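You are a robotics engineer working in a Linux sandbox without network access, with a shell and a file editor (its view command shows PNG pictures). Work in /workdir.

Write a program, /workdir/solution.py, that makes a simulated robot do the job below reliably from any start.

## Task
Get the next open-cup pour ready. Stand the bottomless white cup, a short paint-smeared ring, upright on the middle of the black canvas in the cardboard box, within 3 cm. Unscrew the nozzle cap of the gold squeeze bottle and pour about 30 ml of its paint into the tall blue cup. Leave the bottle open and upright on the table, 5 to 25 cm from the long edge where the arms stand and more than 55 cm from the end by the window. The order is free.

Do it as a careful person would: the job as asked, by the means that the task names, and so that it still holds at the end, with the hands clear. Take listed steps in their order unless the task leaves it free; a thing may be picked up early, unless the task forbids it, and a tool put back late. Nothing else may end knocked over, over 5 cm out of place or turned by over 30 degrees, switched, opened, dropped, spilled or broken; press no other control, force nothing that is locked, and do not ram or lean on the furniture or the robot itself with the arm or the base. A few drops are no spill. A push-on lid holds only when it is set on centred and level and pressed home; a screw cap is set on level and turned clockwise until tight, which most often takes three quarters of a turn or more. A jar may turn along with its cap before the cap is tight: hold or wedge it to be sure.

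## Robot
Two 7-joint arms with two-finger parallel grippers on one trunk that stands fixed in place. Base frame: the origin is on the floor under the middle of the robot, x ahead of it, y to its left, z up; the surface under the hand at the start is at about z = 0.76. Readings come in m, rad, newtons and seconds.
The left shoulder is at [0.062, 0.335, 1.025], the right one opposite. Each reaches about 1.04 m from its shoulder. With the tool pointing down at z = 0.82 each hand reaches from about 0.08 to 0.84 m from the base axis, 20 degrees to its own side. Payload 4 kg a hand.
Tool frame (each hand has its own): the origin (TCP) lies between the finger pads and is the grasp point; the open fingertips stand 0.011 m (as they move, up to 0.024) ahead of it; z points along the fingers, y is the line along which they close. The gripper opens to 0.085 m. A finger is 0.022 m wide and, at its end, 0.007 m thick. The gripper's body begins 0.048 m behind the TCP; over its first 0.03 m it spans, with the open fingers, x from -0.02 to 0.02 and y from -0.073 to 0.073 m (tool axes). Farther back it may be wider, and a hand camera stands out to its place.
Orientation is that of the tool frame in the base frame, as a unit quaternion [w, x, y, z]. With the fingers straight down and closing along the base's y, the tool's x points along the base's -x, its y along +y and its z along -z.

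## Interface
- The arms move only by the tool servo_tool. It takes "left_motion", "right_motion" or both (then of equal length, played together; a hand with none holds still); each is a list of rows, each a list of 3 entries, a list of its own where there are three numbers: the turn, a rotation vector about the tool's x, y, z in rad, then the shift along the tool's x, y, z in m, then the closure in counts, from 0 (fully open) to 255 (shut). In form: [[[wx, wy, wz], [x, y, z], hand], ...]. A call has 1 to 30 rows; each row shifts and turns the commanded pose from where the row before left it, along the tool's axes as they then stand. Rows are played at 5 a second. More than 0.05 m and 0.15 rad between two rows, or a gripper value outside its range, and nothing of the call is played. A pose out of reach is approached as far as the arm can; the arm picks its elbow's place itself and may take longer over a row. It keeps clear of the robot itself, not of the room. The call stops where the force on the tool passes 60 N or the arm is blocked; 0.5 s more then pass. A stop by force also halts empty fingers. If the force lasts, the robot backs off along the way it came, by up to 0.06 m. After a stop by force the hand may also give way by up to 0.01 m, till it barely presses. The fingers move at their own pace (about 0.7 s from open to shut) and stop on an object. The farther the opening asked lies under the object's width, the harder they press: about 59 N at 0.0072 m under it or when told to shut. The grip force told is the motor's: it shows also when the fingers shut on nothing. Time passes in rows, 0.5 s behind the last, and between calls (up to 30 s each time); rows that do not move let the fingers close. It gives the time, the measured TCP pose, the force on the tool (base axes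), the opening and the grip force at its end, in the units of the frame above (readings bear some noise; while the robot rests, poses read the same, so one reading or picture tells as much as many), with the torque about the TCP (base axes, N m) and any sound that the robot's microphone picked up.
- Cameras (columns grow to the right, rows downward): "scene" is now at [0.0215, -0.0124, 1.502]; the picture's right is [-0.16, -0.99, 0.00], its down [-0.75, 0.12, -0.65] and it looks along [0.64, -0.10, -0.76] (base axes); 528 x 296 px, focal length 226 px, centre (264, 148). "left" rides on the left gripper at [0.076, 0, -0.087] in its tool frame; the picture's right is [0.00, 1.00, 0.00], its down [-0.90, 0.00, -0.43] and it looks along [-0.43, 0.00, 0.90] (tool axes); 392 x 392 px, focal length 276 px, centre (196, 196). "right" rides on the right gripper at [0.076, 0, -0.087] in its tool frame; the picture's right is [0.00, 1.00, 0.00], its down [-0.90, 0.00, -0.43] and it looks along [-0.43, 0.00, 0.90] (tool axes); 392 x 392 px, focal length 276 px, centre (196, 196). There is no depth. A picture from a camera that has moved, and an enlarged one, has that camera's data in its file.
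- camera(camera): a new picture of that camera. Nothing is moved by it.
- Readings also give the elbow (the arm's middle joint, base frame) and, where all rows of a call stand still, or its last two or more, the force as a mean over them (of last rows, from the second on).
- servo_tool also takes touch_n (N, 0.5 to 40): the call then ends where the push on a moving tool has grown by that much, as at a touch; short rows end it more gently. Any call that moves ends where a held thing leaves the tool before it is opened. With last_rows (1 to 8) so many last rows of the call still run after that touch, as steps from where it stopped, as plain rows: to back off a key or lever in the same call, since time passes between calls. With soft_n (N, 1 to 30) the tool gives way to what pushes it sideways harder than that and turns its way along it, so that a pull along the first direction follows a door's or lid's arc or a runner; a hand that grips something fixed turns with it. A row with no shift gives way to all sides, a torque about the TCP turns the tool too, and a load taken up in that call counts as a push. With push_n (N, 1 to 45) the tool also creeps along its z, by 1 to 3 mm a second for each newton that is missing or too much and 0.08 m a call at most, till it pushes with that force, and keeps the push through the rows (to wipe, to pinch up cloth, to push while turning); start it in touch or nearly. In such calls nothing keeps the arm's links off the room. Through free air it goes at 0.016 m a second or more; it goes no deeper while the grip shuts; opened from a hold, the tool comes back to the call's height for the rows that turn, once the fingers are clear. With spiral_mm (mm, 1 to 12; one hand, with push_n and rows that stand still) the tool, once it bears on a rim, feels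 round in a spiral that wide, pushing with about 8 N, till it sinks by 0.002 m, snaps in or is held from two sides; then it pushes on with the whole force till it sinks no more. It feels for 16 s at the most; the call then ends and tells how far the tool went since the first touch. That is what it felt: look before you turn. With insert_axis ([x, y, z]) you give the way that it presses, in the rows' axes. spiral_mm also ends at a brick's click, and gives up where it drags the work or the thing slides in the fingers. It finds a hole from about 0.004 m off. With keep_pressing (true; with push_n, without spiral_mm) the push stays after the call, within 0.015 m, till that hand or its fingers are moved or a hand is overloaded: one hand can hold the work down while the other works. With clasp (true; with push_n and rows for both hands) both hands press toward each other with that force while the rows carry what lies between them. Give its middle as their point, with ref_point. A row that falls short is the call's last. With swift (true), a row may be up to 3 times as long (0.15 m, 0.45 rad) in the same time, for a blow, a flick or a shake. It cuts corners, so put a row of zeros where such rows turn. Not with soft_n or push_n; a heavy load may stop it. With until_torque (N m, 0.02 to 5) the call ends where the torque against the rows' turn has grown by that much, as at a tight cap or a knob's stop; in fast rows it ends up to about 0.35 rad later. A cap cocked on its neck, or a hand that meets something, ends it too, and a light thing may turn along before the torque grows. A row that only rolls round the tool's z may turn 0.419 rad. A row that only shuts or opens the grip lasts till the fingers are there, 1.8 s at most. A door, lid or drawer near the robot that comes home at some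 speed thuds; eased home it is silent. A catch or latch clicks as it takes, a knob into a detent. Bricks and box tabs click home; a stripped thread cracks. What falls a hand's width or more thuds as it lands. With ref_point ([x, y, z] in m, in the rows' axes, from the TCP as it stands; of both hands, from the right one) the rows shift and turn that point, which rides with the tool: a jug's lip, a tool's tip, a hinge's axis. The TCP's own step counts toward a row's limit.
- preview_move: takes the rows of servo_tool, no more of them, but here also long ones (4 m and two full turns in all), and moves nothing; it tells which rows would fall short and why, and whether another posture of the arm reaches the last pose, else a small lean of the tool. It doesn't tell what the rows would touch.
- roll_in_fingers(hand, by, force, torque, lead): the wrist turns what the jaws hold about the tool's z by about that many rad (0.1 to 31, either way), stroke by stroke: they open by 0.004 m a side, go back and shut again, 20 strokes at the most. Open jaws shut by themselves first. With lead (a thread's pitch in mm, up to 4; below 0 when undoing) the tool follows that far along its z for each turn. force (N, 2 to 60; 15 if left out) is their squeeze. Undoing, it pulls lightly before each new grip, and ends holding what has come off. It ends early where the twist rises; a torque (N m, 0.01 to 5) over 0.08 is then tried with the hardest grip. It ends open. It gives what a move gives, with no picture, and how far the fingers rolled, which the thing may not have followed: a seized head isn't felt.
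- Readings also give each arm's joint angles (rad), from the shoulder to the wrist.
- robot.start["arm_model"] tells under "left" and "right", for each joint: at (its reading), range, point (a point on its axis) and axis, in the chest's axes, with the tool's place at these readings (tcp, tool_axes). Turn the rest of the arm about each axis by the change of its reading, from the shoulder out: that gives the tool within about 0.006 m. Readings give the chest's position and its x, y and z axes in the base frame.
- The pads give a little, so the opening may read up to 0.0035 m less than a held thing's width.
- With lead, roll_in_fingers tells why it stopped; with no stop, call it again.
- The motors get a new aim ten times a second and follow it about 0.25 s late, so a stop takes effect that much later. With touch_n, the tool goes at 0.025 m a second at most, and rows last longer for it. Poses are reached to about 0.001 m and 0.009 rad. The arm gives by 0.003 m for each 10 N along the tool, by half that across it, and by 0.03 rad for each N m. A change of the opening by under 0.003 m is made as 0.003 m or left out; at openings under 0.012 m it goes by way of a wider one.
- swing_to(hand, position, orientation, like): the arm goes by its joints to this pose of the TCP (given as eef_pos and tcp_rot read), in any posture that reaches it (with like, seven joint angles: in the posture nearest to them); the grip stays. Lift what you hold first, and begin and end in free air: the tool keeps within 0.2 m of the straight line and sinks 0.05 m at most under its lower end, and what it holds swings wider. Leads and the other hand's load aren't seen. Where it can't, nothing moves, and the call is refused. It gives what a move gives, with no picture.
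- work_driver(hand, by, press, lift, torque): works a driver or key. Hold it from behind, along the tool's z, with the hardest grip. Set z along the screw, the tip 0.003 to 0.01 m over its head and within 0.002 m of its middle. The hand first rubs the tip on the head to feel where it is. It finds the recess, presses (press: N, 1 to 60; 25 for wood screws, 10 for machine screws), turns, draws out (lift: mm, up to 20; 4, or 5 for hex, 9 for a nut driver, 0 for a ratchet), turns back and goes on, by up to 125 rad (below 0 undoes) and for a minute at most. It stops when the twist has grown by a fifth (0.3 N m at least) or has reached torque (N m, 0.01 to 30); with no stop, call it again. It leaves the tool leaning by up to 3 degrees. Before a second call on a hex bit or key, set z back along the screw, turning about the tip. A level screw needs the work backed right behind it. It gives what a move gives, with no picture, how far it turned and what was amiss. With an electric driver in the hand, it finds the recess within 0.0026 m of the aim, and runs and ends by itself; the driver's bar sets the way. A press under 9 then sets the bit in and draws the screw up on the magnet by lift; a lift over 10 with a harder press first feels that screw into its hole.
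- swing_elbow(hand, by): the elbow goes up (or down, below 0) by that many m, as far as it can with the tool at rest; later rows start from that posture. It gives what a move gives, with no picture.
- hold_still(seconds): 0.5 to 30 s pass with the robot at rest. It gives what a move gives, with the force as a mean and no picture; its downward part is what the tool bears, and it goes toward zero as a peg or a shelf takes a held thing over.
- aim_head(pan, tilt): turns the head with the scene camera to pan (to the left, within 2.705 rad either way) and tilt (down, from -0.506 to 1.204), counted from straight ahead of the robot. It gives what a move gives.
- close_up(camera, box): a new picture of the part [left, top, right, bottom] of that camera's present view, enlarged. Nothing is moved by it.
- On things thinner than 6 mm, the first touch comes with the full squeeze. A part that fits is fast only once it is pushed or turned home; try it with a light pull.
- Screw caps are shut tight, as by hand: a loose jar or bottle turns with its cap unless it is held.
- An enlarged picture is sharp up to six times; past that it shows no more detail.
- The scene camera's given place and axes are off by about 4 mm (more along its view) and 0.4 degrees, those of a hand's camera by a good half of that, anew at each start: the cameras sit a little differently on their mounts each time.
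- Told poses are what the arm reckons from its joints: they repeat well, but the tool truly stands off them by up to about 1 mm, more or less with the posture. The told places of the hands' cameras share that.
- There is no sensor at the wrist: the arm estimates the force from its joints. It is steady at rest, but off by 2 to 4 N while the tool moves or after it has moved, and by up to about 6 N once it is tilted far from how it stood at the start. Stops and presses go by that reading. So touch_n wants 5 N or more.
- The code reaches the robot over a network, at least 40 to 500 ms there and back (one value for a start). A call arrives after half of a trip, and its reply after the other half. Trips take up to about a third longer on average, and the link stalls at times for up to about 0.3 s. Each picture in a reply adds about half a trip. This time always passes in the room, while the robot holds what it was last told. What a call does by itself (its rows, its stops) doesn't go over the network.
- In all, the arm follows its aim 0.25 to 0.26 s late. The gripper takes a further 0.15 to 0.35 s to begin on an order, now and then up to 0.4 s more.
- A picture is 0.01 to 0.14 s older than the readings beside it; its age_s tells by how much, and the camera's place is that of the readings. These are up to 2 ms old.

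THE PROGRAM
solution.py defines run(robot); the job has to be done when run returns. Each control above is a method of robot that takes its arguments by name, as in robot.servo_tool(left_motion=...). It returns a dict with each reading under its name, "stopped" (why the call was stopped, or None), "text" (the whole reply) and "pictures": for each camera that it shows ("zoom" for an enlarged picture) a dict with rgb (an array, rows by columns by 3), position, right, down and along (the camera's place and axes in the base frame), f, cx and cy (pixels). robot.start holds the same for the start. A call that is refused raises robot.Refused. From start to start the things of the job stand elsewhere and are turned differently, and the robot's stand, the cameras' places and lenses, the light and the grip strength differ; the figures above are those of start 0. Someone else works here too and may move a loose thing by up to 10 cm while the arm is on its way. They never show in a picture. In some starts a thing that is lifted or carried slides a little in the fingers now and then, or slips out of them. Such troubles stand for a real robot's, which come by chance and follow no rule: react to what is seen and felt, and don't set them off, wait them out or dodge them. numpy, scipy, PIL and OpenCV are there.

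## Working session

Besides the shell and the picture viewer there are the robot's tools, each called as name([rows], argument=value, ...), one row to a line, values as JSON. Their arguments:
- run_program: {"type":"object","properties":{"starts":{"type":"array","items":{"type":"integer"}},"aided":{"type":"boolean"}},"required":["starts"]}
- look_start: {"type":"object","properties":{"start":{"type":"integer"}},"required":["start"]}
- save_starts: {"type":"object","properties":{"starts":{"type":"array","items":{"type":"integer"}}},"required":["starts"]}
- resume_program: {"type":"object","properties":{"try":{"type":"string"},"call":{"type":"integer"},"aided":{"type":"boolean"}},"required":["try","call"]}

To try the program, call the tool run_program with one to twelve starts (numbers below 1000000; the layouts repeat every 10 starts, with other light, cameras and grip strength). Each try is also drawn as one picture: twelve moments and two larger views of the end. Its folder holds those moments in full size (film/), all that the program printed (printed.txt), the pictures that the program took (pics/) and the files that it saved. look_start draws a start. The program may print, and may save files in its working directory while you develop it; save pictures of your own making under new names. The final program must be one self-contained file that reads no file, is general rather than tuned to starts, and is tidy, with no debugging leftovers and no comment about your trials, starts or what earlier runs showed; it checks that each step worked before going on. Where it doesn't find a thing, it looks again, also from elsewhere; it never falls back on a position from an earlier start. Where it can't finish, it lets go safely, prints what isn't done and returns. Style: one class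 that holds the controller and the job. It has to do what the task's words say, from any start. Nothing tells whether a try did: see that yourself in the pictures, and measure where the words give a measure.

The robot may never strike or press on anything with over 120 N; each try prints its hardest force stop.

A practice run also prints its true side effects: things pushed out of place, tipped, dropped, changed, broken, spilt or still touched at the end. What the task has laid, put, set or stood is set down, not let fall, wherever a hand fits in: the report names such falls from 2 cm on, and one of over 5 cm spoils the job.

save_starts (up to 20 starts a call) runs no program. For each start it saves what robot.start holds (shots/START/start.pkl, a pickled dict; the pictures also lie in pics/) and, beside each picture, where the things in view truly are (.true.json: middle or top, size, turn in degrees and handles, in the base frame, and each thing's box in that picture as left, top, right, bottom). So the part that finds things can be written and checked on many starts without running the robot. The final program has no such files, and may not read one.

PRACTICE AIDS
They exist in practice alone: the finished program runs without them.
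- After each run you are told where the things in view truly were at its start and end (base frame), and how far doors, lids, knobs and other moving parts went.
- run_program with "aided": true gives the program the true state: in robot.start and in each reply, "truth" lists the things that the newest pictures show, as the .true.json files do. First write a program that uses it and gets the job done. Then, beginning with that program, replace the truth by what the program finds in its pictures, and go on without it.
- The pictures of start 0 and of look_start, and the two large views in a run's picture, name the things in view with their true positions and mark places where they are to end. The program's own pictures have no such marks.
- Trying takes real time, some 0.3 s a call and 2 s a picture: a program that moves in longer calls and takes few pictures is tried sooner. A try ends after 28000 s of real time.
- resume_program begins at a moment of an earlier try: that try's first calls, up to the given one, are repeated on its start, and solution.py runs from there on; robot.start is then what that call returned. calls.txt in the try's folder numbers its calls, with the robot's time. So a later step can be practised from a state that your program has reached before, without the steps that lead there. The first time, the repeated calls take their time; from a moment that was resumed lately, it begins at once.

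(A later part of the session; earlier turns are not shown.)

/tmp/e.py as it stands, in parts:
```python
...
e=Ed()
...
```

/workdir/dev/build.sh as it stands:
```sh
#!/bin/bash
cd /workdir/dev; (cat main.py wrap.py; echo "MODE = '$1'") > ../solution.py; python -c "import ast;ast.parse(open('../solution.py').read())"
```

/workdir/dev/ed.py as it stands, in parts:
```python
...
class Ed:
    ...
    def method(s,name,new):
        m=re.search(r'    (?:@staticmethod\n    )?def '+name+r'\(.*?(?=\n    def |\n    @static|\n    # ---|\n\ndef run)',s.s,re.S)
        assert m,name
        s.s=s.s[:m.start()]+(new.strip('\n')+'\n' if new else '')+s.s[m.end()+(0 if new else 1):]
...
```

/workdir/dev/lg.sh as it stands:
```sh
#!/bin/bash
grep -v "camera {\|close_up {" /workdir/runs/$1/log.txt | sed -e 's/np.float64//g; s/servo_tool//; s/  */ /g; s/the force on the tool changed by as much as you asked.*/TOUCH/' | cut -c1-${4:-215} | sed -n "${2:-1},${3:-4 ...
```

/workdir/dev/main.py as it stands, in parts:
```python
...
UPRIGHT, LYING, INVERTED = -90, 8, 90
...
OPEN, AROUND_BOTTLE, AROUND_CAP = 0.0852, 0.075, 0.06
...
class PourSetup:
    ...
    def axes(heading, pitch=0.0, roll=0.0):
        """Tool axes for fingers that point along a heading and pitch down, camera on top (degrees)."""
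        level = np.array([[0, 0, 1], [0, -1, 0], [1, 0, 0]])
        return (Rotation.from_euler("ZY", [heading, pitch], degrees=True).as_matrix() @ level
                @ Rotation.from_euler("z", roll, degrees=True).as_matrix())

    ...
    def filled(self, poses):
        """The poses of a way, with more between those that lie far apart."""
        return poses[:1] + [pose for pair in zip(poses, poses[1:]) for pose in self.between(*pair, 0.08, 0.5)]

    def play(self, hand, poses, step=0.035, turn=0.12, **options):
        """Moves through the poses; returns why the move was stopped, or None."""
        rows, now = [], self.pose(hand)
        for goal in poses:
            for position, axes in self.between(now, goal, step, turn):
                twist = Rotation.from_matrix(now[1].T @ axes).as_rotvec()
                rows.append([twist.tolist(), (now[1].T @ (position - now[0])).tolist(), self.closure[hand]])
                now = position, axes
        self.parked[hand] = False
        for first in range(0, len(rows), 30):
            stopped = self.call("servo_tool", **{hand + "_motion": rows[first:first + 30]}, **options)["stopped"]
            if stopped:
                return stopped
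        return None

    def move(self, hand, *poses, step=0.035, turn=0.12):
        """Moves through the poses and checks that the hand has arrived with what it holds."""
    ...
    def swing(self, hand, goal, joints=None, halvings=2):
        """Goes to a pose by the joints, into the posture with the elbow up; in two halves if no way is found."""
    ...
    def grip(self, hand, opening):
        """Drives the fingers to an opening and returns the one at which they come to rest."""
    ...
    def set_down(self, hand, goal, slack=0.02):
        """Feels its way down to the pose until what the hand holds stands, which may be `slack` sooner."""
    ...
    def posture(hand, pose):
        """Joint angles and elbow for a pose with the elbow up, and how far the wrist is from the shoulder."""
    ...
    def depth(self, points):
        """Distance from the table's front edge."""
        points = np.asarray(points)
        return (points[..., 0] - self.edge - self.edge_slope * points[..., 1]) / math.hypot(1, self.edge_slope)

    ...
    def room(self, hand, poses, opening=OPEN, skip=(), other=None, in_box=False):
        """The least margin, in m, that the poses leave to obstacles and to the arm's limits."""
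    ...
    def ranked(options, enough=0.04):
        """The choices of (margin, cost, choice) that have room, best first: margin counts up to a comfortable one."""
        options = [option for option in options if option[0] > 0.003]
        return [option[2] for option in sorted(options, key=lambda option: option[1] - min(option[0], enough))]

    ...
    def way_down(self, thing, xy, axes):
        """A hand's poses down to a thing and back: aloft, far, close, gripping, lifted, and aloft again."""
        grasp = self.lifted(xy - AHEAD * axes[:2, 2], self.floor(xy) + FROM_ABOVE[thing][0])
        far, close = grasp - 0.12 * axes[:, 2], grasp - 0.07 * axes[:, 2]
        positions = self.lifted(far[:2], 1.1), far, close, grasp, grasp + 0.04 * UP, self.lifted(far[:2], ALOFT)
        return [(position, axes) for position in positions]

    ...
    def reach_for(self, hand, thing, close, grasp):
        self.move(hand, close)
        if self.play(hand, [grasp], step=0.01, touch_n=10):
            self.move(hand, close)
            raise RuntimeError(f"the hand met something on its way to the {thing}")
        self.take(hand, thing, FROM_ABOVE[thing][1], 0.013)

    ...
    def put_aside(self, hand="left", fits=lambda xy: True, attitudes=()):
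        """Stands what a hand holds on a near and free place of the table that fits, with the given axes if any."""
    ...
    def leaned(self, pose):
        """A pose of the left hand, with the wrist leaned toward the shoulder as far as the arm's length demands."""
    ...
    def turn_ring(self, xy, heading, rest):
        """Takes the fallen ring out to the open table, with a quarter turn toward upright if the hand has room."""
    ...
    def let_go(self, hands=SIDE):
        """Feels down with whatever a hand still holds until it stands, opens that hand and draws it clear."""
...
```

```bash
cd /workdir; for r in 242 245 246; do echo == $r; sed -n '/DROP/,$p' runs/032_start$r/log.txt | grep -v "camera {\|close_up {\|look_down>swing\|aim_head" | sed -e 's/np.float64//g; s/servo_tool//; s/  */ /g' | cut -c1-230 | head -62; done
```

```text
== 242
DROP at [0.4924 0.3878 1.1195] depth 0.2123999999999999
28 56.0 place_ring>grip left [0.4924, 0.3883, 1.1196] q [-0.74 0.13 -0.05 1.82 2.26 -1.24 -1.36] el 1.4419 F [-0.6, 0.1, 0.6] op 0.0752 0.0 REL -273 20 188 
 SOUND heard: thud
29 58.7 place_ring hold_still {'seconds': 2}
TROUBLE the ring slipped out of the fingers
33 62.5 park>swing swing_to left [0.38, 0.4596, 1.1505] q [-0.99 0.33 0.03 1.55 2.39 -1.89 -0.91] el 1.4228 F [-0.4, 0.7, -0.6] op 0.0752 0.0 
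 fallen 0.38 (7, -90) next 0.34 err [ 34. -455.] tilt 98
 fallen 0.37 (267, 8) next 0.32 err [-137. -337.] tilt 98
 fallen 0.85 (320, 8) next 0.60 err [0. 3.] tilt 98
 fallen 0.42 (140, 8) next 0.41 err [ 317. -295.] tilt 98
 fallen 0.38 (7, 8) next 0.35 err [ 59. -293.] tilt 98
 fallen 0.74 (327, 8) next 0.61 err [ 0. -0.] tilt 98
46 112.8 turn_ring>turn_ring>swing swing_to left [0.39, 0.4448, 1.0996] q [-0.67 -0.06 0.15 1.91 -0.59 1.24 -1.56] el 1.4451 F [-1.5, -1.7, -0.9] op 0.0752 0.0 
47 114.2 turn_ring>turn_ring>grip left [0.39, 0.4454, 1.0999] q [-0.67 -0.06 0.16 1.91 -0.6 1.25 -1.55] el 1.445 F [-2.2, -1.2, 0.7] op 0.0852 0.1 
48 117.2 turn_ring>turn_ring>move left [0.3895, 0.4455, 0.8871] q [-0.73 0.32 0.13 2.34 -1.07 0.71 -0.79] el 1.4241 F [-0.6, 0.1, 0.4] op 0.0852 0.1 
49 118.5 turn_ring>reach_for>move left [0.4124, 0.4299, 0.8456] q [-0.69 0.45 0.06 2.36 -1.3 0.6 -0.61] el 1.403 F [-2.1, 1.7, 1.2] op 0.0852 0.0 
50 122.0 turn_ring>turn_ring>reach_for left [0.4458, 0.4098, 0.7856] q [-0.63 0.66 -0.02 2.35 -1.75 0.52 -0.23] el 1.3571 F [-0.6, 1.1, -0.2] op 0.0852 0.0 
51 123.8 reach_for>take>grip left [0.4453, 0.4098, 0.7867] q [-0.63 0.66 -0.02 2.36 -1.77 0.54 -0.21] el 1.3571 F [-2.1, 1.6, 2.5] op 0.0536 22.8 
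52 124.7 reach_for>take>grip left [0.4454, 0.4098, 0.7867] q [-0.63 0.66 -0.02 2.36 -1.77 0.54 -0.21] el 1.3571 F [-1.9, 1.5, 2.6] op 0.0532 22.3 
53 130.1 turn_ring>turn_ring>move left [0.3912, 0.4466, 1.1] q [-0.65 -0.05 0.18 1.9 -0.59 1.25 -1.57] el 1.445 F [-1.1, 0.0, -1.4] op 0.0528 20.3 REL -3 -2 -3 
54 131.0 put_aside>lift_clear>move left [0.391, 0.4465, 1.1198] q [-0.65 -0.07 0.18 1.84 -0.57 1.3 -1.61] el 1.445 F [-1.5, -0.9, -1.0] op 0.0528 19.9 REL -3 -2 -2 
 spot cup [0.3263 0.1243] [0.94] err [4.3385 4.2785] true [0.322 0.12 0.815]
56 133.7 turn_ring>put_aside>swing swing_to left [0.4301, 0.3695, 1.1193] q [-0.52 0.18 0.06 1.59 -0.56 1.57 -1.21] el 1.4389 F [-1.1, 1.5, -1.1] op 0.0528 20.6 REL -3 -1 -2 
57 135.8 put_aside>set_down>move left [0.4297, 0.3709, 0.9709] q [-0.55 0.33 0.01 1.9 -0.6 1.18 -0.96] el 1.4229 F [0.2, 0.6, 1.2] op 0.048 0.0 REL 880 25 506 stopped in row 8 (left hand): the held thing left the tool; the command
 SOUND heard: thud
 MOVED bottomless plastic cup [0.333, 0.823, 0.067] -> [0.388, 0.555, 0.019] tilt 0
58 139.4 turn_ring>turn_ring>move left [0.39, 0.4451, 1.0998] q [-0.65 -0.06 0.18 1.91 -0.59 1.24 -1.56] el 1.445 F [-0.6, 1.6, -0.6] op 0.048 0.0 
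 SOUND heard: thud
TROUBLE the ring slipped out of the fingers
62 141.8 park>grip left [0.3896, 0.4452, 1.1002] q [-0.65 -0.06 0.18 1.91 -0.6 1.25 -1.56] el 1.4451 F [-0.8, 0.8, -0.2] op 0.0748 0.0 
63 142.7 park>lift_clear>move left [0.3898, 0.4442, 1.1197] q [-0.64 -0.07 0.18 1.85 -0.58 1.3 -1.6 ] el 1.445 F [-1.2, 1.2, 0.0] op 0.0748 0.1 
64 154.5 park>swing swing_to left [0.3798, 0.4597, 1.1497] q [-0.97 0.33 0.05 1.55 2.38 -1.89 -0.9 ] el 1.423 F [0.1, 2.9, 1.8] op 0.0748 0.1 
 fallen 0.39 (7, -90) next 0.38 err [ 94. -602.] tilt 0
 fallen 0.37 (260, 8) next 0.32 err [ -78. -486.] tilt 0
 fallen 0.37 (-7, 8) next 0.36 err [ -89. -356.] tilt 0
 fallen 0.40 (140, 8) next 0.38 err [ 377. -442.] tilt 0
 fallen 0.38 (40, 8) next 0.37 err [ 432. -477.] tilt 0
 fallen 0.43 (-7, -90) next 0.41 err [ 379. -443.] tilt 0
77 206.8 right_ring>park>swing swing_to left [0.3801, 0.4601, 1.1496] q [-0.98 0.33 0.04 1.55 2.39 -1.89 -0.9 ] el 1.423 F [1.8, 0.2, -1.2] op 0.0748 0.0 
 spot ring None [0.41] err None true [0.388 0.555 0.019]
 spot ring None [0.4] err None true [0.388 0.555 0.019]
 spot ring None [0.41] err None true [0.388 0.555 0.019]
 spot ring None [0.53] err None true [0.388 0.555 0.019]
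 spot ring None [0.2] err None true [0.388 0.555 0.019]
TROUBLE the ring was not found
 fallen 0.37 (-7, -90) next 0.37 err [ 93. -602.] tilt 0
 fallen 0.38 (267, 8) next 0.33 err [ -77. -483.] tilt 0
 fallen 0.44 (87, 8) next 0.37 err [-144. -296.] tilt 0
 fallen 0.42 (140, 8) next 0.37 err [ 376. -442.] tilt 0
 fallen 0.38 (40, 8) next 0.35 err [ 432. -476.] tilt 0
 fallen 0.16 (193, 8) next 0.14 err [ -94. -346.] tilt 0
101 271.5 right_ring>park>swing swing_to left [0.3796, 0.4603, 1.1499] q [-0.97 0.33 0.05 1.55 2.39 -1.89 -0.9 ] el 1.4231 F [1.5, -0.4, 0.1] op 0.0748 0.1 
 spot ring None [0.41] err None true [0.388 0.555 0.019]
 spot ring None [0.42] err None true [0.388 0.555 0.019]
 spot ring None [0.41] err None true [0.388 0.555 0.019]
 spot ring None [0.52] err None true [0.388 0.555 0.019]
 spot ring None [0.2] err None true [0.388 0.555 0.019]
TROUBLE the ring was not found
 fallen 0.38 (7, -90) next 0.36 err [ 94. -602.] tilt 0
 fallen 0.38 (260, 8) next 0.33 err [ -78. -486.] tilt 0
 fallen 0.36 (0, 8) next 0.36 err [ -89. -354.] tilt 0
 fallen 0.41 (140, 8) next 0.39 err [ 376. -442.] tilt 0
== 245
DROP at [0.5377 0.2053 1.1197] depth 0.31169999999999987
28 61.0 place_ring>grip left [0.5376, 0.2041, 1.1207] q [-0.27 0.15 -0.1 1.79 2.24 -1.01 -1.57] el 1.4412 F [0.0, 0.1, -1.7] op 0.0745 0.0 REL -225 -30 250 
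 SOUND heard: thud, thud
29 63.8 place_ring hold_still {'seconds': 2}
TROUBLE the ring slipped out of the fingers
33 68.3 park>swing swing_to left [0.3802, 0.4599, 1.1496] q [-0.98 0.33 0.04 1.55 2.39 -1.88 -0.91] el 1.4232 F [-0.4, -0.3, -0.5] op 0.0745 0.0 
 fallen 0.35 (193, 8) next 0.33 err [-345. -542.] tilt 180
 fallen 0.36 (93, 8) next 0.34 err [-345. -290.] tilt 180
 fallen 0.36 (187, 8) next 0.35 err [-319. -28.] tilt 180
 fallen 0.73 (0, -90) next 0.72 err [2. 2.] tilt 180
 fallen 0.39 (40, 8) next 0.32 err [ 193. -167.] tilt 180
 fallen 0.78 (-7, -90) next 0.77 err [1. 3.] tilt 180
46 113.9 turn_ring>turn_ring>swing swing_to left [0.6146, 0.1905, 1.0995] q [ 0.22 0.68 -0.01 0.7 -0.03 1.77 -0.11] el 1.351 F [0.1, 0.0, -0.3] op 0.0745 0.1 
47 115.2 turn_ring>turn_ring>grip left [0.6145, 0.1904, 1.0995] q [ 0.22 0.68 -0.01 0.7 -0.03 1.77 -0.11] el 1.351 F [0.1, 0.1, -0.2] op 0.0853 0.1 
48 117.9 turn_ring>turn_ring>move left [0.6151, 0.1914, 0.9096] q [ 0.23 0.95 -0.01 0.81 -0.02 1.64 -0.1 ] el 1.269 F [0.6, -1.0, -0.4] op 0.0853 0.1 
49 119.0 turn_ring>reach_for>move left [0.6015, 0.1926, 0.8612] q [ 0.23 0.96 -0.01 0.96 -0.02 1.49 -0.11] el 1.2671 F [0.5, -1.0, 1.1] op 0.0853 0.0 
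50 122.5 turn_ring>turn_ring>reach_for left [0.5833, 0.1942, 0.7928] q [ 0.23 0.99 -0.01 1.13 -0.02 1.28 -0.11] el 1.256 F [0.0, -2.2, 0.2] op 0.0853 0.1 
 MOVED bottomless plastic cup [0.581, 0.192, 0.786] -> [0.581, 0.195, 0.786] tilt 180
51 124.8 reach_for>take>grip left [0.5842, 0.1946, 0.7958] q [ 0.23 0.99 -0.01 1.13 -0.02 1.28 -0.11] el 1.257 F [0.0, -1.5, 5.0] op 0.0525 26.2 
52 125.7 reach_for>take>grip left [0.5842, 0.1946, 0.7958] q [ 0.23 0.98 -0.01 1.13 -0.02 1.28 -0.11] el 1.257 F [0.1, -1.7, 4.8] op 0.0525 25.7 
53 130.6 turn_ring>turn_ring>move left [0.6137, 0.1912, 1.0974] q [ 0.22 0.68 -0.02 0.72 -0.03 1.76 -0.11] el 1.352 F [0.9, -0.7, -0.7] op 0.0525 24.9 REL -1 -0 10 
54 131.5 put_aside>lift_clear>move left [0.5997, 0.1948, 1.119] q [ 0.22 0.65 -0.02 0.71 -0.03 1.8 -0.11] el 1.3608 F [0.0, -1.0, -1.2] op 0.0519 24.2 REL -1 2 7 
 spot cup [ 0.3613 -0.1052] [0.96] err [2.3166 4.79 ] true [ 0.359 -0.11 0.815]
56 136.8 turn_ring>put_aside>swing swing_to left [0.376, 0.1901, 1.1191] q [ 0.55 0.13 -0.09 1.52 0.25 1.59 1.18] el 1.442 F [2.1, -2.7, -0.7] op 0.0519 23.8 REL -2 -0 -8 
57 140.6 put_aside>set_down>move left [0.3757, 0.1912, 0.8204] q [0.65 0.52 0.03 2.1 0.39 0.66 0.88] el 1.3911 F [1.1, -1.1, 0.2] op 0.0519 23.8 REL -2 -0 -7 
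58 143.7 turn_ring>put_aside>set_down left [0.3768, 0.1908, 0.7825] q [0.67 0.61 0.06 2.12 0.43 0.55 0.83] el 1.369 F [0.9, -0.7, 0.9] op 0.0519 23.3 REL -2 -0 -7 stopped in row 10 (left hand): the force on the tool changed by as 
 MOVED bottomless plastic cup [0.377, 0.191, 0.79] -> [0.38, 0.196, 0.779] tilt 180
59 145.0 put_aside>release>grip left [0.3768, 0.1908, 0.7825] q [0.67 0.61 0.06 2.12 0.43 0.55 0.83] el 1.369 F [1.0, -0.9, 0.2] op 0.0853 0.0 
60 147.7 turn_ring>put_aside>move left [0.3778, 0.1901, 1.1188] q [ 0.56 0.13 -0.07 1.52 0.25 1.59 1.19] el 1.4421 F [1.3, -0.3, -1.4] op 0.0853 0.1 
 fallen 0.77 (7, 90) next 0.74 err [3. 2.] tilt 180
63 163.5 turn_ring>turn_ring>swing swing_to left [0.3276, 0.1561, 1.1] q [ 1. 0.01 -0.12 1.84 0.57 1.44 1.26] el 1.4461 F [0.7, -1.1, -1.1] op 0.0853 0.0 
64 164.4 turn_ring>turn_ring>grip left [0.3276, 0.1563, 1.1] q [ 1. 0.01 -0.11 1.84 0.57 1.44 1.25] el 1.4461 F [1.0, -1.2, -1.3] op 0.0853 0.0 
65 167.3 turn_ring>turn_ring>move left [0.3273, 0.1566, 0.8872] q [ 1.11 0.36 -0.02 2.26 0.82 0.84 0.72] el 1.418 F [1.3, -2.3, -0.2] op 0.0853 0.0 
 MOVED bottomless plastic cup [0.38, 0.196, 0.779] -> [0.436, 0.193, 0.779] tilt 180
66 168.5 turn_ring>reach_for>move left [0.3498, 0.1727, 0.8449] q [1.07 0.48 0.05 2.31 0.98 0.68 0.6 ] el 1.3991 F [0.5, -2.5, -0.5] op 0.0853 0.1 
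 MOVED bottomless plastic cup [0.436, 0.193, 0.779] -> [0.462, 0.192, 0.779] tilt 180
67 172.0 turn_ring>turn_ring>reach_for left [0.3796, 0.195, 0.7869] q [1.07 0.66 0.23 2.35 1.32 0.45 0.32] el 1.3557 F [1.2, -2.0, -1.2] op 0.0853 0.1 
68 173.4 reach_for>take>grip left [0.3796, 0.1947, 0.7869] q [1.07 0.66 0.23 2.35 1.32 0.45 0.31] el 1.356 F [1.3, -2.1, -0.7] op 0.0484 0.1 
69 175.0 reach_for>take>grip left [0.3796, 0.1947, 0.7869] q [1.07 0.66 0.23 2.35 1.32 0.45 0.31] el 1.356 F [1.4, -2.0, -0.8] op 0.0853 0.1 
70 177.8 turn_ring>turn_ring>move left [0.3292, 0.1574, 1.1008] q [ 1.03 0. -0.08 1.84 0.57 1.44 1.27] el 1.4461 F [0.5, -1.5, -1.8] op 0.0853 0.0 
TROUBLE the fingers missed the ring
74 179.8 park>lift_clear>move left [0.3293, 0.1579, 1.1199] q [ 1.02 -0. -0.08 1.78 0.56 1.49 1.3 ] el 1.4461 F [1.2, -2.0, -1.7] op 0.0853 0.0 
75 191.0 park>swing swing_to left [0.38, 0.4598, 1.1501] q [-0.97 0.33 0.05 1.55 2.39 -1.89 -0.9 ] el 1.4229 F [0.5, -0.6, -1.9] op 0.0853 0.0 
 fallen 0.34 (80, 8) next 0.33 err [-227. -589.] tilt 180
 fallen 0.82 (0, 90) next 0.55 err [2. 0.] tilt 180
 fallen 0.75 (0, 90) next 0.58 err [2. 2.] tilt 180
 fallen 0.45 (0, -90) next 0.41 err [-11. 2.] tilt 180
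 fallen 0.38 (40, 8) next 0.32 err [ 312. -167.] tilt 180
 fallen 0.91 (7, 90) next 0.76 err [3. 2.] tilt 180
88 246.7 turn_ring>turn_ring>swing swing_to left [0.4009, 0.1688, 1.1] q [ 0.76 -0.03 -0.11 1.87 0.59 1.17 1.68] el 1.4449 F [1.2, -1.3, -0.5] op 0.0853 0.1 
89 247.6 turn_ring>turn_ring>grip left [0.4009, 0.1687, 1.1001] q [ 0.76 -0.03 -0.11 1.87 0.59 1.17 1.68] el 1.4449 F [1.0, -1.2, -0.6] op 0.0853 0.1 
90 250.5 turn_ring>turn_ring>move left [0.401, 0.1692, 0.8866] q [0.93 0.34 0.06 2.3 1.09 0.6 0.94] el 1.422 F [2.2, -1.3, 0.1] op 0.0853 0.0 
91 251.7 turn_ring>reach_for>move left [0.4271, 0.1785, 0.8456] q [0.9 0.47 0.15 2.31 1.33 0.47 0.73] el 1.3991 F [1.9, -0.9, -0.8] op 0.0853 0.1 
92 255.3 turn_ring>turn_ring>reach_for left [0.4613, 0.1917, 0.7865] q [0.82 0.67 0.18 2.3 1.85 0.41 0.24] el 1.3542 F [1.3, -2.1, 0.5] op 0.0853 0.1 
93 257.5 reach_for>take>grip left [0.4618, 0.1913, 0.7889] q [0.84 0.67 0.21 2.3 1.84 0.39 0.25] el 1.3549 F [1.1, -1.8, 5.7] op 0.0528 24.0 
94 258.4 reach_for>take>grip left [0.4618, 0.1913, 0.7889] q [0.84 0.67 0.21 2.3 1.84 0.39 0.25] el 1.3549 F [1.0, -1.9, 5.7] op 0.0528 23.8 
95 263.7 turn_ring>turn_ring>move left [0.4009, 0.169, 1.0978] q [ 0.86 -0.03 -0.01 1.88 0.6 1.16 1.68] el 1.4449 F [2.6, 0.3, -1.7] op 0.0516 17.5 REL 4 1 9 
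96 264.6 put_aside>lift_clear>move left [0.4009, 0.1693, 1.1202] q [ 0.86 -0.04 -0.01 1.83 0.58 1.22 1.72] el 1.4452 F [2.5, -0.8, -0.8] op 0.0516 17.4 REL 4 0 9 
 spot cup [ 0.3615 -0.1053] [0.95] err [2.5109 4.6982] true [ 0.359 -0.11 0.815]
98 ['turn_ring', 'put_aside', 'swing'] REFUSED swing_to was refused: it found no way there; nothing moved
99 273.6 put_aside>swing>swing swing_to left [0.5261, -0.1559, 1.3359] q [ 0.95 0.16 0.04 1.67 -0.96 -0.3 1.28] el 1.4401 F [-0.5, -0.4, -1.4] op 0.0513 16.9 REL -4 0 -8 
100 ['put_aside', 'swing', 'swing'] REFUSED swing_to was refused: it found no way there; nothing moved
== 246
DROP at [0.4348 0.0759 1.1204] depth 0.2117999999999999
27 79.0 place_ring>grip left [0.4348, 0.076, 1.1204] q [ 1.09 0.15 -0.03 1.8 -2.23 -1.21 1.38] el 1.4411 F [0.1, -2.8, -1.4] op 0.0748 0.1 REL -284 22 180 
 SOUND heard: thud, thud
28 81.8 place_ring hold_still {'seconds': 2}
TROUBLE the ring slipped out of the fingers
32 97.9 park>swing swing_to left [0.3804, 0.4602, 1.1499] q [-0.96 0.33 0.06 1.55 2.38 -1.89 -0.9 ] el 1.4231 F [2.0, -1.9, -3.4] op 0.0748 0.1 
 fallen 0.39 (0, -90) next 0.31 err [ -37. -218.] tilt 180
 fallen 0.91 (-7, 90) next 0.84 err [0. 3.] tilt 180
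 fallen 0.29 (87, 8) next 0.22 err [-107. 194.] tilt 180
 fallen 0.42 (140, 8) next 0.35 err [343. 118.] tilt 180
 fallen 0.40 (140, 8) next 0.39 err [420. 103.] tilt 180
 fallen 0.91 (0, 90) next 0.87 err [0. 1.] tilt 180
45 151.8 turn_ring>turn_ring>swing swing_to left [0.3007, 0.0483, 1.0998] q [ 1.11 -0.02 -0.2 1.87 0.6 1.19 1.64] el 1.4451 F [-1.2, -0.3, -0.4] op 0.0748 0.0 
46 153.3 turn_ring>turn_ring>grip left [0.3012, 0.0484, 1.1003] q [ 1.11 -0.02 -0.2 1.87 0.6 1.19 1.64] el 1.4451 F [-1.0, -0.7, -1.4] op 0.0848 0.0 
47 156.4 turn_ring>turn_ring>move left [0.2999, 0.0487, 0.8866] q [ 1.18 0.35 -0.17 2.29 1.11 0.71 0.85] el 1.42 F [-0.3, -0.9, -0.6] op 0.0848 0.1 
48 157.8 turn_ring>reach_for>move left [0.3282, 0.0473, 0.8453] q [ 1.19 0.47 -0.05 2.32 1.36 0.57 0.65] el 1.3998 F [0.1, -0.8, 0.7] op 0.0848 0.1 
49 161.4 turn_ring>turn_ring>reach_for left [0.3661, 0.0483, 0.7861] q [ 1.1 0.67 -0.01 2.31 1.78 0.52 0.3 ] el 1.3561 F [-0.4, -0.7, 0.9] op 0.0848 0.1 
50 163.2 reach_for>take>grip left [0.3661, 0.0476, 0.7882] q [ 1.11 0.66 -0. 2.3 1.74 0.52 0.33] el 1.358 F [-1.3, -2.6, 5.4] op 0.0528 22.6 
51 164.3 reach_for>take>grip left [0.3661, 0.0476, 0.7882] q [ 1.11 0.66 -0. 2.3 1.74 0.52 0.33] el 1.358 F [-1.2, -2.5, 5.5] op 0.0528 22.8 
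52 169.7 turn_ring>turn_ring>move left [0.3022, 0.0473, 1.0984] q [ 1.08 -0.02 -0.22 1.86 0.59 1.2 1.65] el 1.4451 F [1.0, -1.4, -0.4] op 0.0528 22.4 REL -0 -0 10 
53 170.9 put_aside>lift_clear>move left [0.3021, 0.0477, 1.1198] q [ 1.08 -0.03 -0.23 1.81 0.58 1.25 1.68] el 1.445 F [0.1, -1.9, -2.0] op 0.0524 21.6 REL -2 0 -9 
 spot cup [0.2562 0.1891] [0.93] err [-4.7656 -4.8732] true [0.261 0.194 0.815]
55 ['turn_ring', 'put_aside', 'swing'] REFUSED swing_to was refused: it found no way there; nothing moved
56 ['put_aside', 'swing', 'swing'] REFUSED swing_to was refused: it found no way there; nothing moved
57 175.8 swing>swing>swing swing_to left [0.4359, -0.0617, 1.2037] q [ 0.95 0.01 -0.14 1.81 0.98 0.65 0.92] el 1.446 F [0.3, -1.6, -2.7] op 0.052 22.3 REL -2 0 -8 
58 ['swing', 'swing', 'swing'] REFUSED swing_to was refused: it found no way there; nothing moved
59 183.0 turn_ring>turn_ring>let_go left [0.4364, -0.0628, 1.0848] q [ 0.98 0.15 -0.13 2.08 1.59 0.55 0.2 ] el 1.4409 F [1.6, -4.6, -1.5] op 0.052 21.8 REL -2 0 -9 
60 189.8 turn_ring>turn_ring>let_go left [0.4363, -0.0641, 0.9652] q [ 0.94 0.43 -0.2 2.26 2.18 0.75 -0.48] el 1.408 F [0.2, -2.5, -2.0] op 0.052 21.1 REL -1 0 -8 
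61 196.6 turn_ring>turn_ring>let_go left [0.4364, -0.0657, 0.8462] q [ 0.91 0.81 -0.25 2.3 2.43 1.09 -0.79] el 1.3171 F [0.5, -1.4, -0.7] op 0.052 21.3 REL -2 -1 -9 
62 200.6 turn_ring>turn_ring>let_go left [0.4365, -0.0662, 0.7942] q [ 0.93 0.97 -0.23 2.28 2.49 1.21 -0.88] el 1.2631 F [0.6, -0.6, -0.8] op 0.052 21.4 REL -2 -0 -9 stopped in row 16 (left hand): the force on the tool changed by 
 MOVED bottomless plastic cup [0.431, -0.062, 0.8] -> [0.387, -0.13, 0.79] tilt 98
63 202.0 let_go>release>grip left [0.4381, -0.0688, 0.7989] q [ 0.93 0.96 -0.23 2.28 2.49 1.2 -0.87] el 1.2662 F [2.5, -4.5, 5.0] op 0.0853 0.1 
 MOVED bottomless plastic cup [0.387, -0.13, 0.79] -> [0.39, -0.15, 0.789] tilt 98
64 204.8 park>lift_clear>move left [0.438, -0.0668, 1.1159] q [ 0.97 0.11 -0.13 2.01 1.41 0.55 0.41] el 1.443 F [1.8, -1.9, -2.9] op 0.0853 0.2 
65 212.9 let_go>park>swing swing_to left [0.3801, 0.4599, 1.15] q [-0.97 0.33 0.05 1.55 2.39 -1.89 -0.9 ] el 1.4231 F [-0.2, -1.4, -1.6] op 0.0853 0.0 
TROUBLE the left arm did not finish its swing
 fallen 0.80 (13, 8) next 0.54 err [1. 2.] tilt 98
TROUBLE there is no room to take the fallen ring
74 239.1 park>swing swing_to left [0.3802, 0.4606, 1.1495] q [-0.98 0.33 0.04 1.55 2.39 -1.89 -0.9 ] el 1.4231 F [1.3, -0.1, -1.9] op 0.0853 0.0 
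 fallen 0.70 (7, 8) next 0.56 err [2. 3.] tilt 98
 fallen 0.30 (267, 8) next 0.25 err [-127. 291.] tilt 98
 fallen 0.30 (267, 8) next 0.24 err [-192. 623.] tilt 98
 fallen 0.42 (140, 8) next 0.33 err [323. 315.] tilt 98
 fallen 0.42 (140, 8) next 0.39 err [399. 300.] tilt 98
 fallen 0.76 (7, 8) next 0.66 err [1. 2.] tilt 98
TROUBLE there is no room to take the fallen ring
90 300.0 park>swing swing_to left [0.3798, 0.4603, 1.1504] q [-0.98 0.33 0.04 1.55 2.39 -1.89 -0.91] el 1.4228 F [1.0, -0.4, -2.6] op 0.0853 0.0 
 fallen 0.72 (7, 8) next 0.59 err [2. 2.] tilt 98
 fallen 0.29 (80, 8) next 0.29 err [-161. 110.] tilt 98
 fallen 0.30 (267, 8) next 0.24 err [-192. 624.] tilt 98
 fallen 0.42 (140, 8) next 0.33 err [323. 315.] tilt 98
 fallen 0.42 (140, 8) next 0.40 err [400. 300.] tilt 98
 fallen 0.77 (7, 8) next 0.66 err [2. 3.] tilt 98
TROUBLE there is no room to take the fallen ring
106 364.4 park>swing swing_to left [0.3798, 0.46, 1.1501] q [-0.99 0.33 0.03 1.55 2.39 -1.89 -0.9 ] el 1.423 F [2.1, 0.5, -2.3] op 0.0853 0.1 
 fallen 0.70 (7, 8) next 0.57 err [1. 2.] tilt 98
 fallen 0.30 (80, 8) next 0.29 err [-160. 110.] tilt 98
 fallen 0.28 (267, 8) next 0.24 err [-191. 623.] tilt 98
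 fallen 0.42 (140, 8) next 0.36 err [323. 315.] tilt 98
 fallen 0.43 (140, 8) next 0.40 err [400. 300.] tilt 98
 fallen 0.77 (7, 8) next 0.66 err [1. 3.] tilt 98
TROUBLE there is no room to take the fallen ring
```

```bash
cd /workdir/dev; cp main.py main_v9a.py; ./e <<'E'
e.rep("TURNING_PITCH = 123  # of a hand that is to give it a quarter turn\n", "RING_LEAN = 33  # a hand that leans this far to one side and then to the other tips it on to its next rest\n")
e.method("turn_ring", '''    def turn_ring(self, xy, heading, rest):
        """Takes the fallen ring out to the open table, and sets it down tilted toward upright."""
        options = []
        for side in range(0, 360, 180 if rest == LYING else 15):
            sense = -1 if rest == LYING and side else 1
            for lean in np.linspace(-RING_LEAN, RING_LEAN, 9):
                aloft, *way = self.way_down("ring", xy, self.axes(heading + side, 90 + sense * lean))[:4]
                way.insert(0, self.leaned(aloft))
                margin = self.room("left", self.filled(way), in_box=self.depth(xy) > self.wall)
                last, wanted = (lean, 0) if rest == UPRIGHT else (-RING_LEAN, RING_LEAN)
                cost = 0.002 * abs(self.posture("left", way[-1])[0][6]) + 4e-4 * abs(lean - wanted)
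                options.append((margin, cost, (way, 90 + sense * last)))
        ways = self.ranked(options, 0.02)
        if not ways:
            raise RuntimeError("there is no room to take the fallen ring")
        (aloft, far, close, grasp), pitch = ways[0]
        self.swing("left", aloft)
        self.grip("left", OPEN)
        self.move("left", far, step=0.02)
        try:
            self.reach_for("left", "ring", close, grasp)
        finally:
            self.move("left", far, aloft, step=0.015)
        try:
            self.put_aside("left", self.ring_headings, [self.axes(way, pitch) for way in (-100, -80, 80, 100)])
        except RuntimeError:
            self.let_go(["left"])
            raise
''')
e.rep('''            for turned in attitudes or [Rotation.from_euler("z", bearings[0] - bearings[1] + unwind).as_matrix() @ axes]:
''','''            swivel = Rotation.from_euler("z", bearings[0] - bearings[1] + unwind).as_matrix()
            for turned in attitudes or [swivel @ axes]:
''')
e.rep("def set_down(self, hand, goal, slack=0.02):", "def set_down(self, hand, goal, slack=0.025):")
E
./final.sh; sed -n 120,200p wrap.py; ./build.sh drop
```

```text
unread attrs set()
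1264 lines
        self.grip(hand, 0.069)
        self.play(hand, [self.beside(xy, h, 0, 0.08)])
        sign = max((1, -1), key=lambda s: self.room(hand, [(self.beside(xy, h, 0, 0.08)[0], self.axes(h, 0, s * 150))], OPEN, skip=['cup']))
        self.play(hand, [(self.beside(xy, h, 0, 0.08)[0], self.axes(h, 0, sign * t)) for t in (70, 160)], turn=0.14)
        self.call('hold_still', seconds=15)
        self.play(hand, [(self.beside(xy, h, 0, 0.08)[0], self.axes(h, 0, sign * t)) for t in (70, 0)], turn=0.14)
        self.call('hold_still', seconds=3)
        self.look('scene'); self.zoom('scene', self.circle(xy, 0.93, 0.09)); self.look(hand)
        self.look('scene')


def run(robot):
    d = Dev(robot)
    try:
        if MODE == 'ring':
            d.attempt(d.get_ready); print(d.attempt(d.place_ring)); return
        if MODE in ('drop', 'dropsee'):
            d.attempt(d.get_ready)
            d.drop_at = np.random.default_rng(int(1e6 * abs(d.places['cup'][0]))).uniform(0.15, 0.45)
            if MODE == 'drop':
                print(d.attempt(d.place_ring)); return
            d.attempt(d.place_ring, 1); d.look('scene')
            for dy in (0.15, 0.0):
                d.swing('left', (d.lifted(d.on_table(d.wall + 0.03, d.canvas[1] + dy), 1.1), d.axes(-20, 68))); d.look('left')
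            t = d.truth[NAMES['ring']]; print('ring', t['centre'], 'depth %.3f' % d.depth(t['centre']), 'tilt', t['tilt']); return
        if MODE == 'wall':
            d.attempt(d.get_ready); d.survey('ring')
            rng = np.random.default_rng(int(1e4 * abs(d.places['cup'][0])))
            for hand, thing in (('left', 'ring'), ('right', 'bottle')):
                def shove(): d.shove(hand, thing, rng.uniform(0.232, 0.247))
                d.attempt(shove, 2)
            d.places.pop('ring', None); d.say('SHOVED'); print('shoved')
        d.run()
        if MODE == 'dump': d.dump()
    except Exception:
        d.say(traceback.format_exc()); print(traceback.format_exc()[-600:])
```

run_program(starts=[240,242,245,246,247,248], aided=true)

```text
start 240: the program ran to its end; ended at 509 s after 195 calls; force stops 0; side effects: none; picture: runs/033_start240/film.png
truly, at the start (base frame, m): bottomless plastic cup middle [0.386, 0.329, 0.779], turned -85.0 degrees; wet black canvas middle [0.918, 0.047, 0.827], turned -48.0 degrees; gold paint bottle middle [0.437, -0.163, 0.839], turned 24.0 degrees; blue rinsing cup middle [0.44, 0.029, 0.815], turned -139.0 degrees; table front edge top [0.405, -0.15, 0.76], turned -90.0 degrees; gold paint bottle nozzle cap middle [0.437, -0.163, 0.928], turned 24.0 degrees
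truly, at the end (base frame, m): bottomless plastic cup middle [0.922, 0.044, 0.868], turned -22.0 degrees; wet black canvas middle [0.917, 0.047, 0.827], turned -48.0 degrees; gold paint bottle middle [0.437, -0.163, 0.839], turned 24.0 degrees; blue rinsing cup middle [0.44, 0.029, 0.815], turned -139.0 degrees; table front edge top [0.405, -0.15, 0.76], turned -90.0 degrees; black paint bottle nozzle cap middle [0.7, -0.502, 0.978], turned -105.0 degrees; gold paint bottle nozzle cap middle [0.437, -0.163, 0.928], turned 24.0 degrees; black paint bottle middle [0.7, -0.502, 0.864], turned -105.0 degrees; white mixing cup middle [0.65, -0.61, 0.808], turned -90.0 degrees
truly, parts that move: paint spinner turns from 0 (shut) to 360 (open) degrees: -0 at the start, -0.2 to -0 on the way, -0.2 at the end
place_ring: the ring slipped out of the fingers
turn 90 depth 0.408 y 0.21 0
turn 90 depth 0.154 y 0.20 7
turn 8 depth 0.144 y 0.21 280
place_ring: the ring slipped out of the fingers
place_ring: the ring is not seen upright on the canvas
place_ring: the ring was not found
place_ring: the ring was not found
place_ring: the ring was not found
False

start 242: the program ran to its end; ended at 384 s after 156 calls; force stops 0; side effects: open cup tipped; open cup on the floor; open cup was dropped, not set down; picture: runs/033_start242/film.png
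truly, at the start (base frame, m): bottomless plastic cup middle [0.467, 0.422, 0.779], turned -177.0 degrees; wet black canvas middle [0.917, -0.003, 0.827], turned -48.0 degrees; gold paint bottle middle [0.458, -0.101, 0.839], turned 74.0 degrees; blue rinsing cup middle [0.322, 0.12, 0.815], turned -85.0 degrees; table front edge top [0.405, -0.2, 0.76], turned -90.0 degrees; gold paint bottle nozzle cap middle [0.458, -0.101, 0.928], turned 74.0 degrees; black paint bottle nozzle cap middle [0.7, -0.457, 0.978], turned -105.0 degrees
truly, at the end (base frame, m): bottomless plastic cup middle [0.148, 0.431, 0.029], turned -83.0 degrees; wet black canvas middle [0.917, -0.003, 0.827], turned -48.0 degrees; gold paint bottle middle [0.458, -0.101, 0.839], turned 74.0 degrees; blue rinsing cup middle [0.322, 0.12, 0.815], turned -85.0 degrees; table front edge top [0.405, -0.2, 0.76], turned -90.0 degrees; black paint bottle nozzle cap middle [0.7, -0.457, 0.978], turned -105.0 degrees; black paint bottle middle [0.7, -0.457, 0.864], turned -105.0 degrees; gold paint bottle nozzle cap middle [0.458, -0.101, 0.928], turned 74.0 degrees
truly, parts that move: paint spinner turns from 0 (shut) to 360 (open) degrees: -0 at the start, -0 to -0 on the way, -0 at the end
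place_ring: the ring slipped out of the fingers
turn 8 depth 0.214 y 0.44 260
place_ring: the ring slipped out of the fingers
place_ring: the ring was not found
place_ring: the ring was not found
place_ring: the ring was not found
place_ring: the ring was not found
False

start 245: the program ran to its end; ended at 279 s after 122 calls; force stops 0; side effects: none; picture: runs/033_start245/film.png
truly, at the start (base frame, m): bottomless plastic cup middle [0.288, 0.269, 0.779], turned -170.0 degrees; wet black canvas middle [0.867, -0.053, 0.827], turned -48.0 degrees; gold paint bottle middle [0.413, -0.493, 0.839], turned 146.0 degrees; blue rinsing cup middle [0.359, -0.11, 0.815], turned -48.0 degrees; table front edge top [0.355, -0.25, 0.76], turned -90.0 degrees; gold paint bottle nozzle cap middle [0.413, -0.493, 0.928], turned 146.0 degrees; black paint bottle nozzle cap middle [0.692, -0.55, 0.978], turned -105.0 degrees
truly, at the end (base frame, m): bottomless plastic cup middle [0.872, -0.052, 0.868], turned -173.0 degrees; wet black canvas middle [0.867, -0.053, 0.827], turned -48.0 degrees; gold paint bottle middle [0.413, -0.493, 0.839], turned 146.0 degrees; blue rinsing cup middle [0.359, -0.11, 0.815], turned -48.0 degrees; table front edge top [0.355, -0.25, 0.76], turned -90.0 degrees; gold paint bottle nozzle cap middle [0.413, -0.493, 0.928], turned 146.0 degrees; black paint bottle nozzle cap middle [0.692, -0.55, 0.978], turned -105.0 degrees; cardboard splash box middle [0.847, -0.025, 0.871], turned -90.0 degrees; black paint bottle middle [0.692, -0.55, 0.864], turned -105.0 degrees; paint spinner middle [0.85, -0.05, 0.795], turned to 0.1 degrees (shut 0.0, open 360.0)
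truly, parts that move: paint spinner turns from 0 (shut) to 360 (open) degrees: -0 at the start, -0 to 0.1 on the way, 0.1 at the end
place_ring: the ring slipped out of the fingers
turn -90 depth 0.434 y 0.15 -7
place_ring: the ring slipped out of the fingers
True

start 246: the program ran to its end; ended at 375 s after 112 calls; force stops 0; side effects: open cup tipped; open cup was dropped, not set down; picture: runs/033_start246/film.png
truly, at the start (base frame, m): bottomless plastic cup middle [0.449, 0.114, 0.779], turned -105.0 degrees; wet black canvas middle [0.868, 0.047, 0.827], turned -48.0 degrees; gold paint bottle middle [0.341, -0.166, 0.839], turned 20.0 degrees; blue rinsing cup middle [0.261, 0.194, 0.815], turned 112.0 degrees; table front edge top [0.355, -0.15, 0.76], turned -90.0 degrees; gold paint bottle nozzle cap middle [0.341, -0.166, 0.928], turned 20.0 degrees; black paint bottle nozzle cap middle [0.65, -0.494, 0.978], turned -105.0 degrees
truly, at the end (base frame, m): bottomless plastic cup middle [0.454, -0.028, 0.789], turned 145.0 degrees; wet black canvas middle [0.868, 0.047, 0.827], turned -48.0 degrees; gold paint bottle middle [0.341, -0.166, 0.839], turned 20.0 degrees; blue rinsing cup middle [0.261, 0.194, 0.815], turned 112.0 degrees; table front edge top [0.355, -0.15, 0.76], turned -90.0 degrees; black paint bottle nozzle cap middle [0.65, -0.494, 0.978], turned -105.0 degrees; black paint bottle middle [0.65, -0.494, 0.864], turned -105.0 degrees; gold paint bottle nozzle cap middle [0.341, -0.166, 0.928], turned 20.0 degrees; white mixing cup middle [0.6, -0.61, 0.808], turned -90.0 degrees
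truly, parts that move: paint spinner turns from 0 (shut) to 360 (open) degrees: -0 at the start, -0 to -0 on the way, -0 at the end
place_ring: the ring slipped out of the fingers
turn 8 depth 0.231 y -0.02 80
place_ring: there is no room to take the fallen ring
turn 8 depth 0.232 y -0.02 80
place_ring: there is no room to take the fallen ring
turn 8 depth 0.231 y -0.02 80
place_ring: there is no room to take the fallen ring
turn 8 depth 0.231 y -0.02 80
place_ring: there is no room to take the fallen ring
turn 8 depth 0.230 y -0.02 80
place_ring: there is no room to take the fallen ring
False

start 247: the program ran to its end; ended at 300 s after 117 calls; force stops 0; side effects: none; picture: runs/033_start247/film.png
truly, at the start (base frame, m): bottomless plastic cup middle [0.311, 0.228, 0.779], turned 114.0 degrees; wet black canvas middle [0.918, 0.047, 0.827], turned -48.0 degrees; gold paint bottle middle [0.503, 0.001, 0.839], turned 133.0 degrees; blue rinsing cup middle [0.33, 0.336, 0.815], turned 85.0 degrees; table front edge top [0.405, -0.15, 0.76], turned -90.0 degrees; gold paint bottle nozzle cap middle [0.503, 0.001, 0.928], turned 133.0 degrees
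truly, at the end (base frame, m): bottomless plastic cup middle [0.922, 0.045, 0.868], turned 151.0 degrees; wet black canvas middle [0.918, 0.047, 0.827], turned -47.0 degrees; gold paint bottle middle [0.503, 0.001, 0.839], turned 133.0 degrees; blue rinsing cup middle [0.33, 0.336, 0.815], turned 85.0 degrees; table front edge top [0.405, -0.15, 0.76], turned -90.0 degrees; gold paint bottle nozzle cap middle [0.503, 0.001, 0.928], turned 133.0 degrees; black paint bottle nozzle cap middle [0.7, -0.36, 0.978], turned -105.0 degrees; cardboard splash box middle [0.897, 0.075, 0.871], turned -90.0 degrees; black paint bottle middle [0.7, -0.36, 0.864], turned -105.0 degrees; paint spinner middle [0.9, 0.05, 0.795], turned to 0.2 degrees (shut 0.0, open 360.0); white mixing cup middle [0.65, -0.61, 0.808], turned -90.0 degrees
truly, parts that move: paint spinner turns from 0 (shut) to 360 (open) degrees: -0 at the start, -0 to 0.2 on the way, 0.2 at the end
place_ring: the ring is no longer where it was
place_ring: the ring slipped out of the fingers
place_ring: the ring is not seen upright on the canvas
turn -90 depth 0.405 y 0.10 7
True

start 248: the program ran to its end; ended at 286 s after 147 calls; force stops 0; side effects: none; picture: runs/033_start248/film.png
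truly, at the start (base frame, m): bottomless plastic cup middle [0.406, 0.308, 0.779], turned 42.0 degrees; wet black canvas middle [0.867, -0.003, 0.827], turned -48.0 degrees; gold paint bottle middle [0.356, -0.217, 0.839], turned 89.0 degrees; blue rinsing cup middle [0.315, -0.016, 0.815], turned 110.0 degrees; table front edge top [0.355, -0.2, 0.76], turned -90.0 degrees; gold paint bottle nozzle cap middle [0.356, -0.217, 0.928], turned 89.0 degrees
truly, at the end (base frame, m): bottomless plastic cup middle [0.869, 0.002, 0.868], turned 11.0 degrees; wet black canvas middle [0.868, -0.003, 0.827], turned -48.0 degrees; gold paint bottle middle [0.356, -0.217, 0.839], turned 89.0 degrees; blue rinsing cup middle [0.315, -0.016, 0.815], turned 110.0 degrees; table front edge top [0.355, -0.2, 0.76], turned -90.0 degrees; black paint bottle nozzle cap middle [0.65, -0.531, 0.978], turned -105.0 degrees; gold paint bottle nozzle cap middle [0.356, -0.217, 0.928], turned 89.0 degrees; black paint bottle middle [0.65, -0.531, 0.864], turned -105.0 degrees; cardboard splash box middle [0.847, 0.025, 0.871], turned -90.0 degrees; white mixing cup middle [0.6, -0.66, 0.808], turned -90.0 degrees; paint spinner middle [0.85, 0.0, 0.795], turned to -0.2 degrees (shut 0.0, open 360.0)
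truly, parts that move: paint spinner turns from 0 (shut) to 360 (open) degrees: -0 at the start, -0.2 to -0 on the way, -0.2 at the end
place_ring: the ring is no longer where it was
place_ring: the ring slipped out of the fingers
place_ring: the ring slipped out of the fingers
place_ring: the ring is not seen upright on the canvas
turn -90 depth 0.419 y 0.15 7
True
```

```bash
cd /workdir; for r in 240 242 245 248; do echo == $r; sed -n '/DROP/,$p' runs/033_start$r/log.txt | grep -v "camera {\|close_up {\|look_down>swing\|aim_head\|fallen" | sed -e 's/np.float64//g; s/servo_tool//; s/  */ /g' | cut -c1-200 | awk 'NR>6' | grep -B7 -A4 "left the tool" | head -30; done
```

```text
== 240
== 242
== 245
== 248
```

```bash
cd /workdir; for r in 240 242 245 248; do echo == $r; sed -n '/DROP/,$p' runs/033_start$r/log.txt | grep -v "camera {\|close_up {\|look_down>swing\|aim_head\|fallen" | sed -e 's/np.float64//g; s/servo_tool//; s/  */ /g; s/q \[[^]]*\] el [0-9.]* //' | cut -c1-190 | awk 'NR>6' | grep -B9 -A3 "TROUBLE the ring slipped" | head -30; done
```

```text
== 240
81 219.2 turn_ring>turn_ring>swing swing_to left [0.4304, 0.1439, 1.0999] F [1.7, 0.4, 1.6] op 0.0851 0.0 
82 220.1 turn_ring>turn_ring>grip left [0.4303, 0.1444, 1.0999] F [2.0, 0.5, 1.3] op 0.0851 0.1 
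83 223.0 turn_ring>turn_ring>move left [0.4307, 0.1442, 0.8869] F [2.5, 0.6, 2.8] op 0.0851 0.0 
84 224.2 turn_ring>reach_for>move left [0.4256, 0.1711, 0.8451] F [0.2, -0.1, 1.4] op 0.0851 0.1 
85 227.7 turn_ring>turn_ring>reach_for left [0.4188, 0.2088, 0.7865] F [1.8, -1.2, 3.6] op 0.0851 0.0 
86 229.3 reach_for>take>grip left [0.4189, 0.2085, 0.7876] F [2.9, -0.4, 4.8] op 0.0511 12.7 
87 230.2 reach_for>take>grip left [0.4188, 0.2085, 0.7875] F [3.0, -0.4, 5.2] op 0.0511 12.9 
88 233.1 turn_ring>turn_ring>move left [0.4309, 0.1442, 0.9356] F [2.0, 0.0, 3.5] op 0.0471 0.1 REL 17 115 195 stopped in row 12 (left hand): the held thing left the tool; the commanded pose
 SOUND heard: thud
TROUBLE the ring slipped out of the fingers
 MOVED bottomless plastic cup [0.524, 0.282, 0.781] -> [0.526, 0.279, 0.779] tilt 180
92 235.5 park>grip left [0.4309, 0.1443, 0.9356] F [2.0, 0.0, 3.2] op 0.0752 0.1 
93 237.4 park>lift_clear>move left [0.43, 0.1447, 1.1205] F [1.2, 0.7, 1.2] op 0.0752 0.1 
== 242
46 107.7 turn_ring>turn_ring>swing swing_to left [0.482, 0.3735, 1.1001] F [0.4, -1.0, -1.5] op 0.0752 0.0 
47 109.0 turn_ring>turn_ring>grip left [0.482, 0.3736, 1.1002] F [0.3, -0.8, -1.5] op 0.0852 0.0 
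48 111.9 turn_ring>turn_ring>move left [0.4825, 0.3733, 0.8873] F [0.3, -0.9, 0.3] op 0.0852 0.0 
49 113.0 turn_ring>reach_for>move left [0.4864, 0.4006, 0.8447] F [-0.1, -3.0, -0.6] op 0.0852 0.1 
50 116.6 turn_ring>turn_ring>reach_for left [0.4927, 0.4373, 0.7869] F [-1.2, -3.5, 0.0] op 0.0852 0.1 
51 118.3 reach_for>take>grip left [0.4928, 0.4368, 0.7876] F [-1.3, -2.7, 1.2] op 0.052 17.0 
52 119.2 reach_for>take>grip left [0.4929, 0.4369, 0.7876] F [-1.1, -2.5, 1.5] op 0.052 16.3 
53 123.8 turn_ring>turn_ring>move left [0.4821, 0.3739, 1.0503] F [0.3, -0.3, -3.0] op 0.048 0.2 REL -27 53 444 stopped in row 20 (left hand): the held thing left the tool; the commanded pos
 SOUND heard: thud
TROUBLE the ring slipped out of the fingers
 MOVED bottomless plastic cup [0.477, 0.641, 0.691] -> [0.444, 0.782, 0.056] tilt 101
 MOVED bottomless plastic cup [0.444, 0.782, 0.056] -> [0.244, 0.589, 0.037] tilt 108
 MOVED bottomless plastic cup [0.244, 0.589, 0.037] -> [0.203, 0.463, 0.029] tilt 19
== 245
69 168.6 pick>pick>move left [0.3782, 0.2561, 0.8666] F [-0.3, -1.2, -0.1] op 0.0853 0.0 
 spot ring [0.3786 0.1496] [0.98] err [ 2.5629 -2.4499] true [0.376 0.152 0.779]
71 170.2 pick>pick>move left [0.3787, 0.206, 0.8334] F [-0.6, 1.1, 0.2] op 0.0853 0.2 
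 spot ring [0.3774 0.1501] [0.89] err [ 1.3719 -1.9188] true [0.376 0.152 0.779]
73 171.5 pick>reach_for>move left [0.3782, 0.2077, 0.8337] F [0.5, 0.1, -1.2] op 0.0853 0.0 
74 175.1 pick>pick>reach_for left [0.377, 0.1545, 0.7861] F [-1.4, 0.7, -0.1] op 0.0847 0.1 
75 176.6 reach_for>take>grip left [0.3771, 0.1552, 0.7866] F [-0.7, 0.6, 0.9] op 0.0519 16.7 
76 177.6 reach_for>take>grip left [0.3771, 0.1552, 0.7866] F [-0.6, 0.6, 1.5] op 0.0519 17.3 
77 179.6 pick>pick>move left [0.3776, 0.1547, 0.8263] F [-0.7, -0.9, -1.8] op 0.0447 31.4 REL -18 -0 24 
TROUBLE the ring slipped out of the fingers
 MOVED bottomless plastic cup [0.378, 0.149, 0.797] -> [0.378, 0.149, 0.784] tilt 3
 MOVED bottomless plastic cup [0.378, 0.149, 0.784] -> [0.378, 0.135, 0.78] tilt 0
81 182.1 park>grip left [0.3776, 0.1547, 0.8263] F [-0.9, -0.8, -1.7] op 0.0748 0.0 
== 248
```

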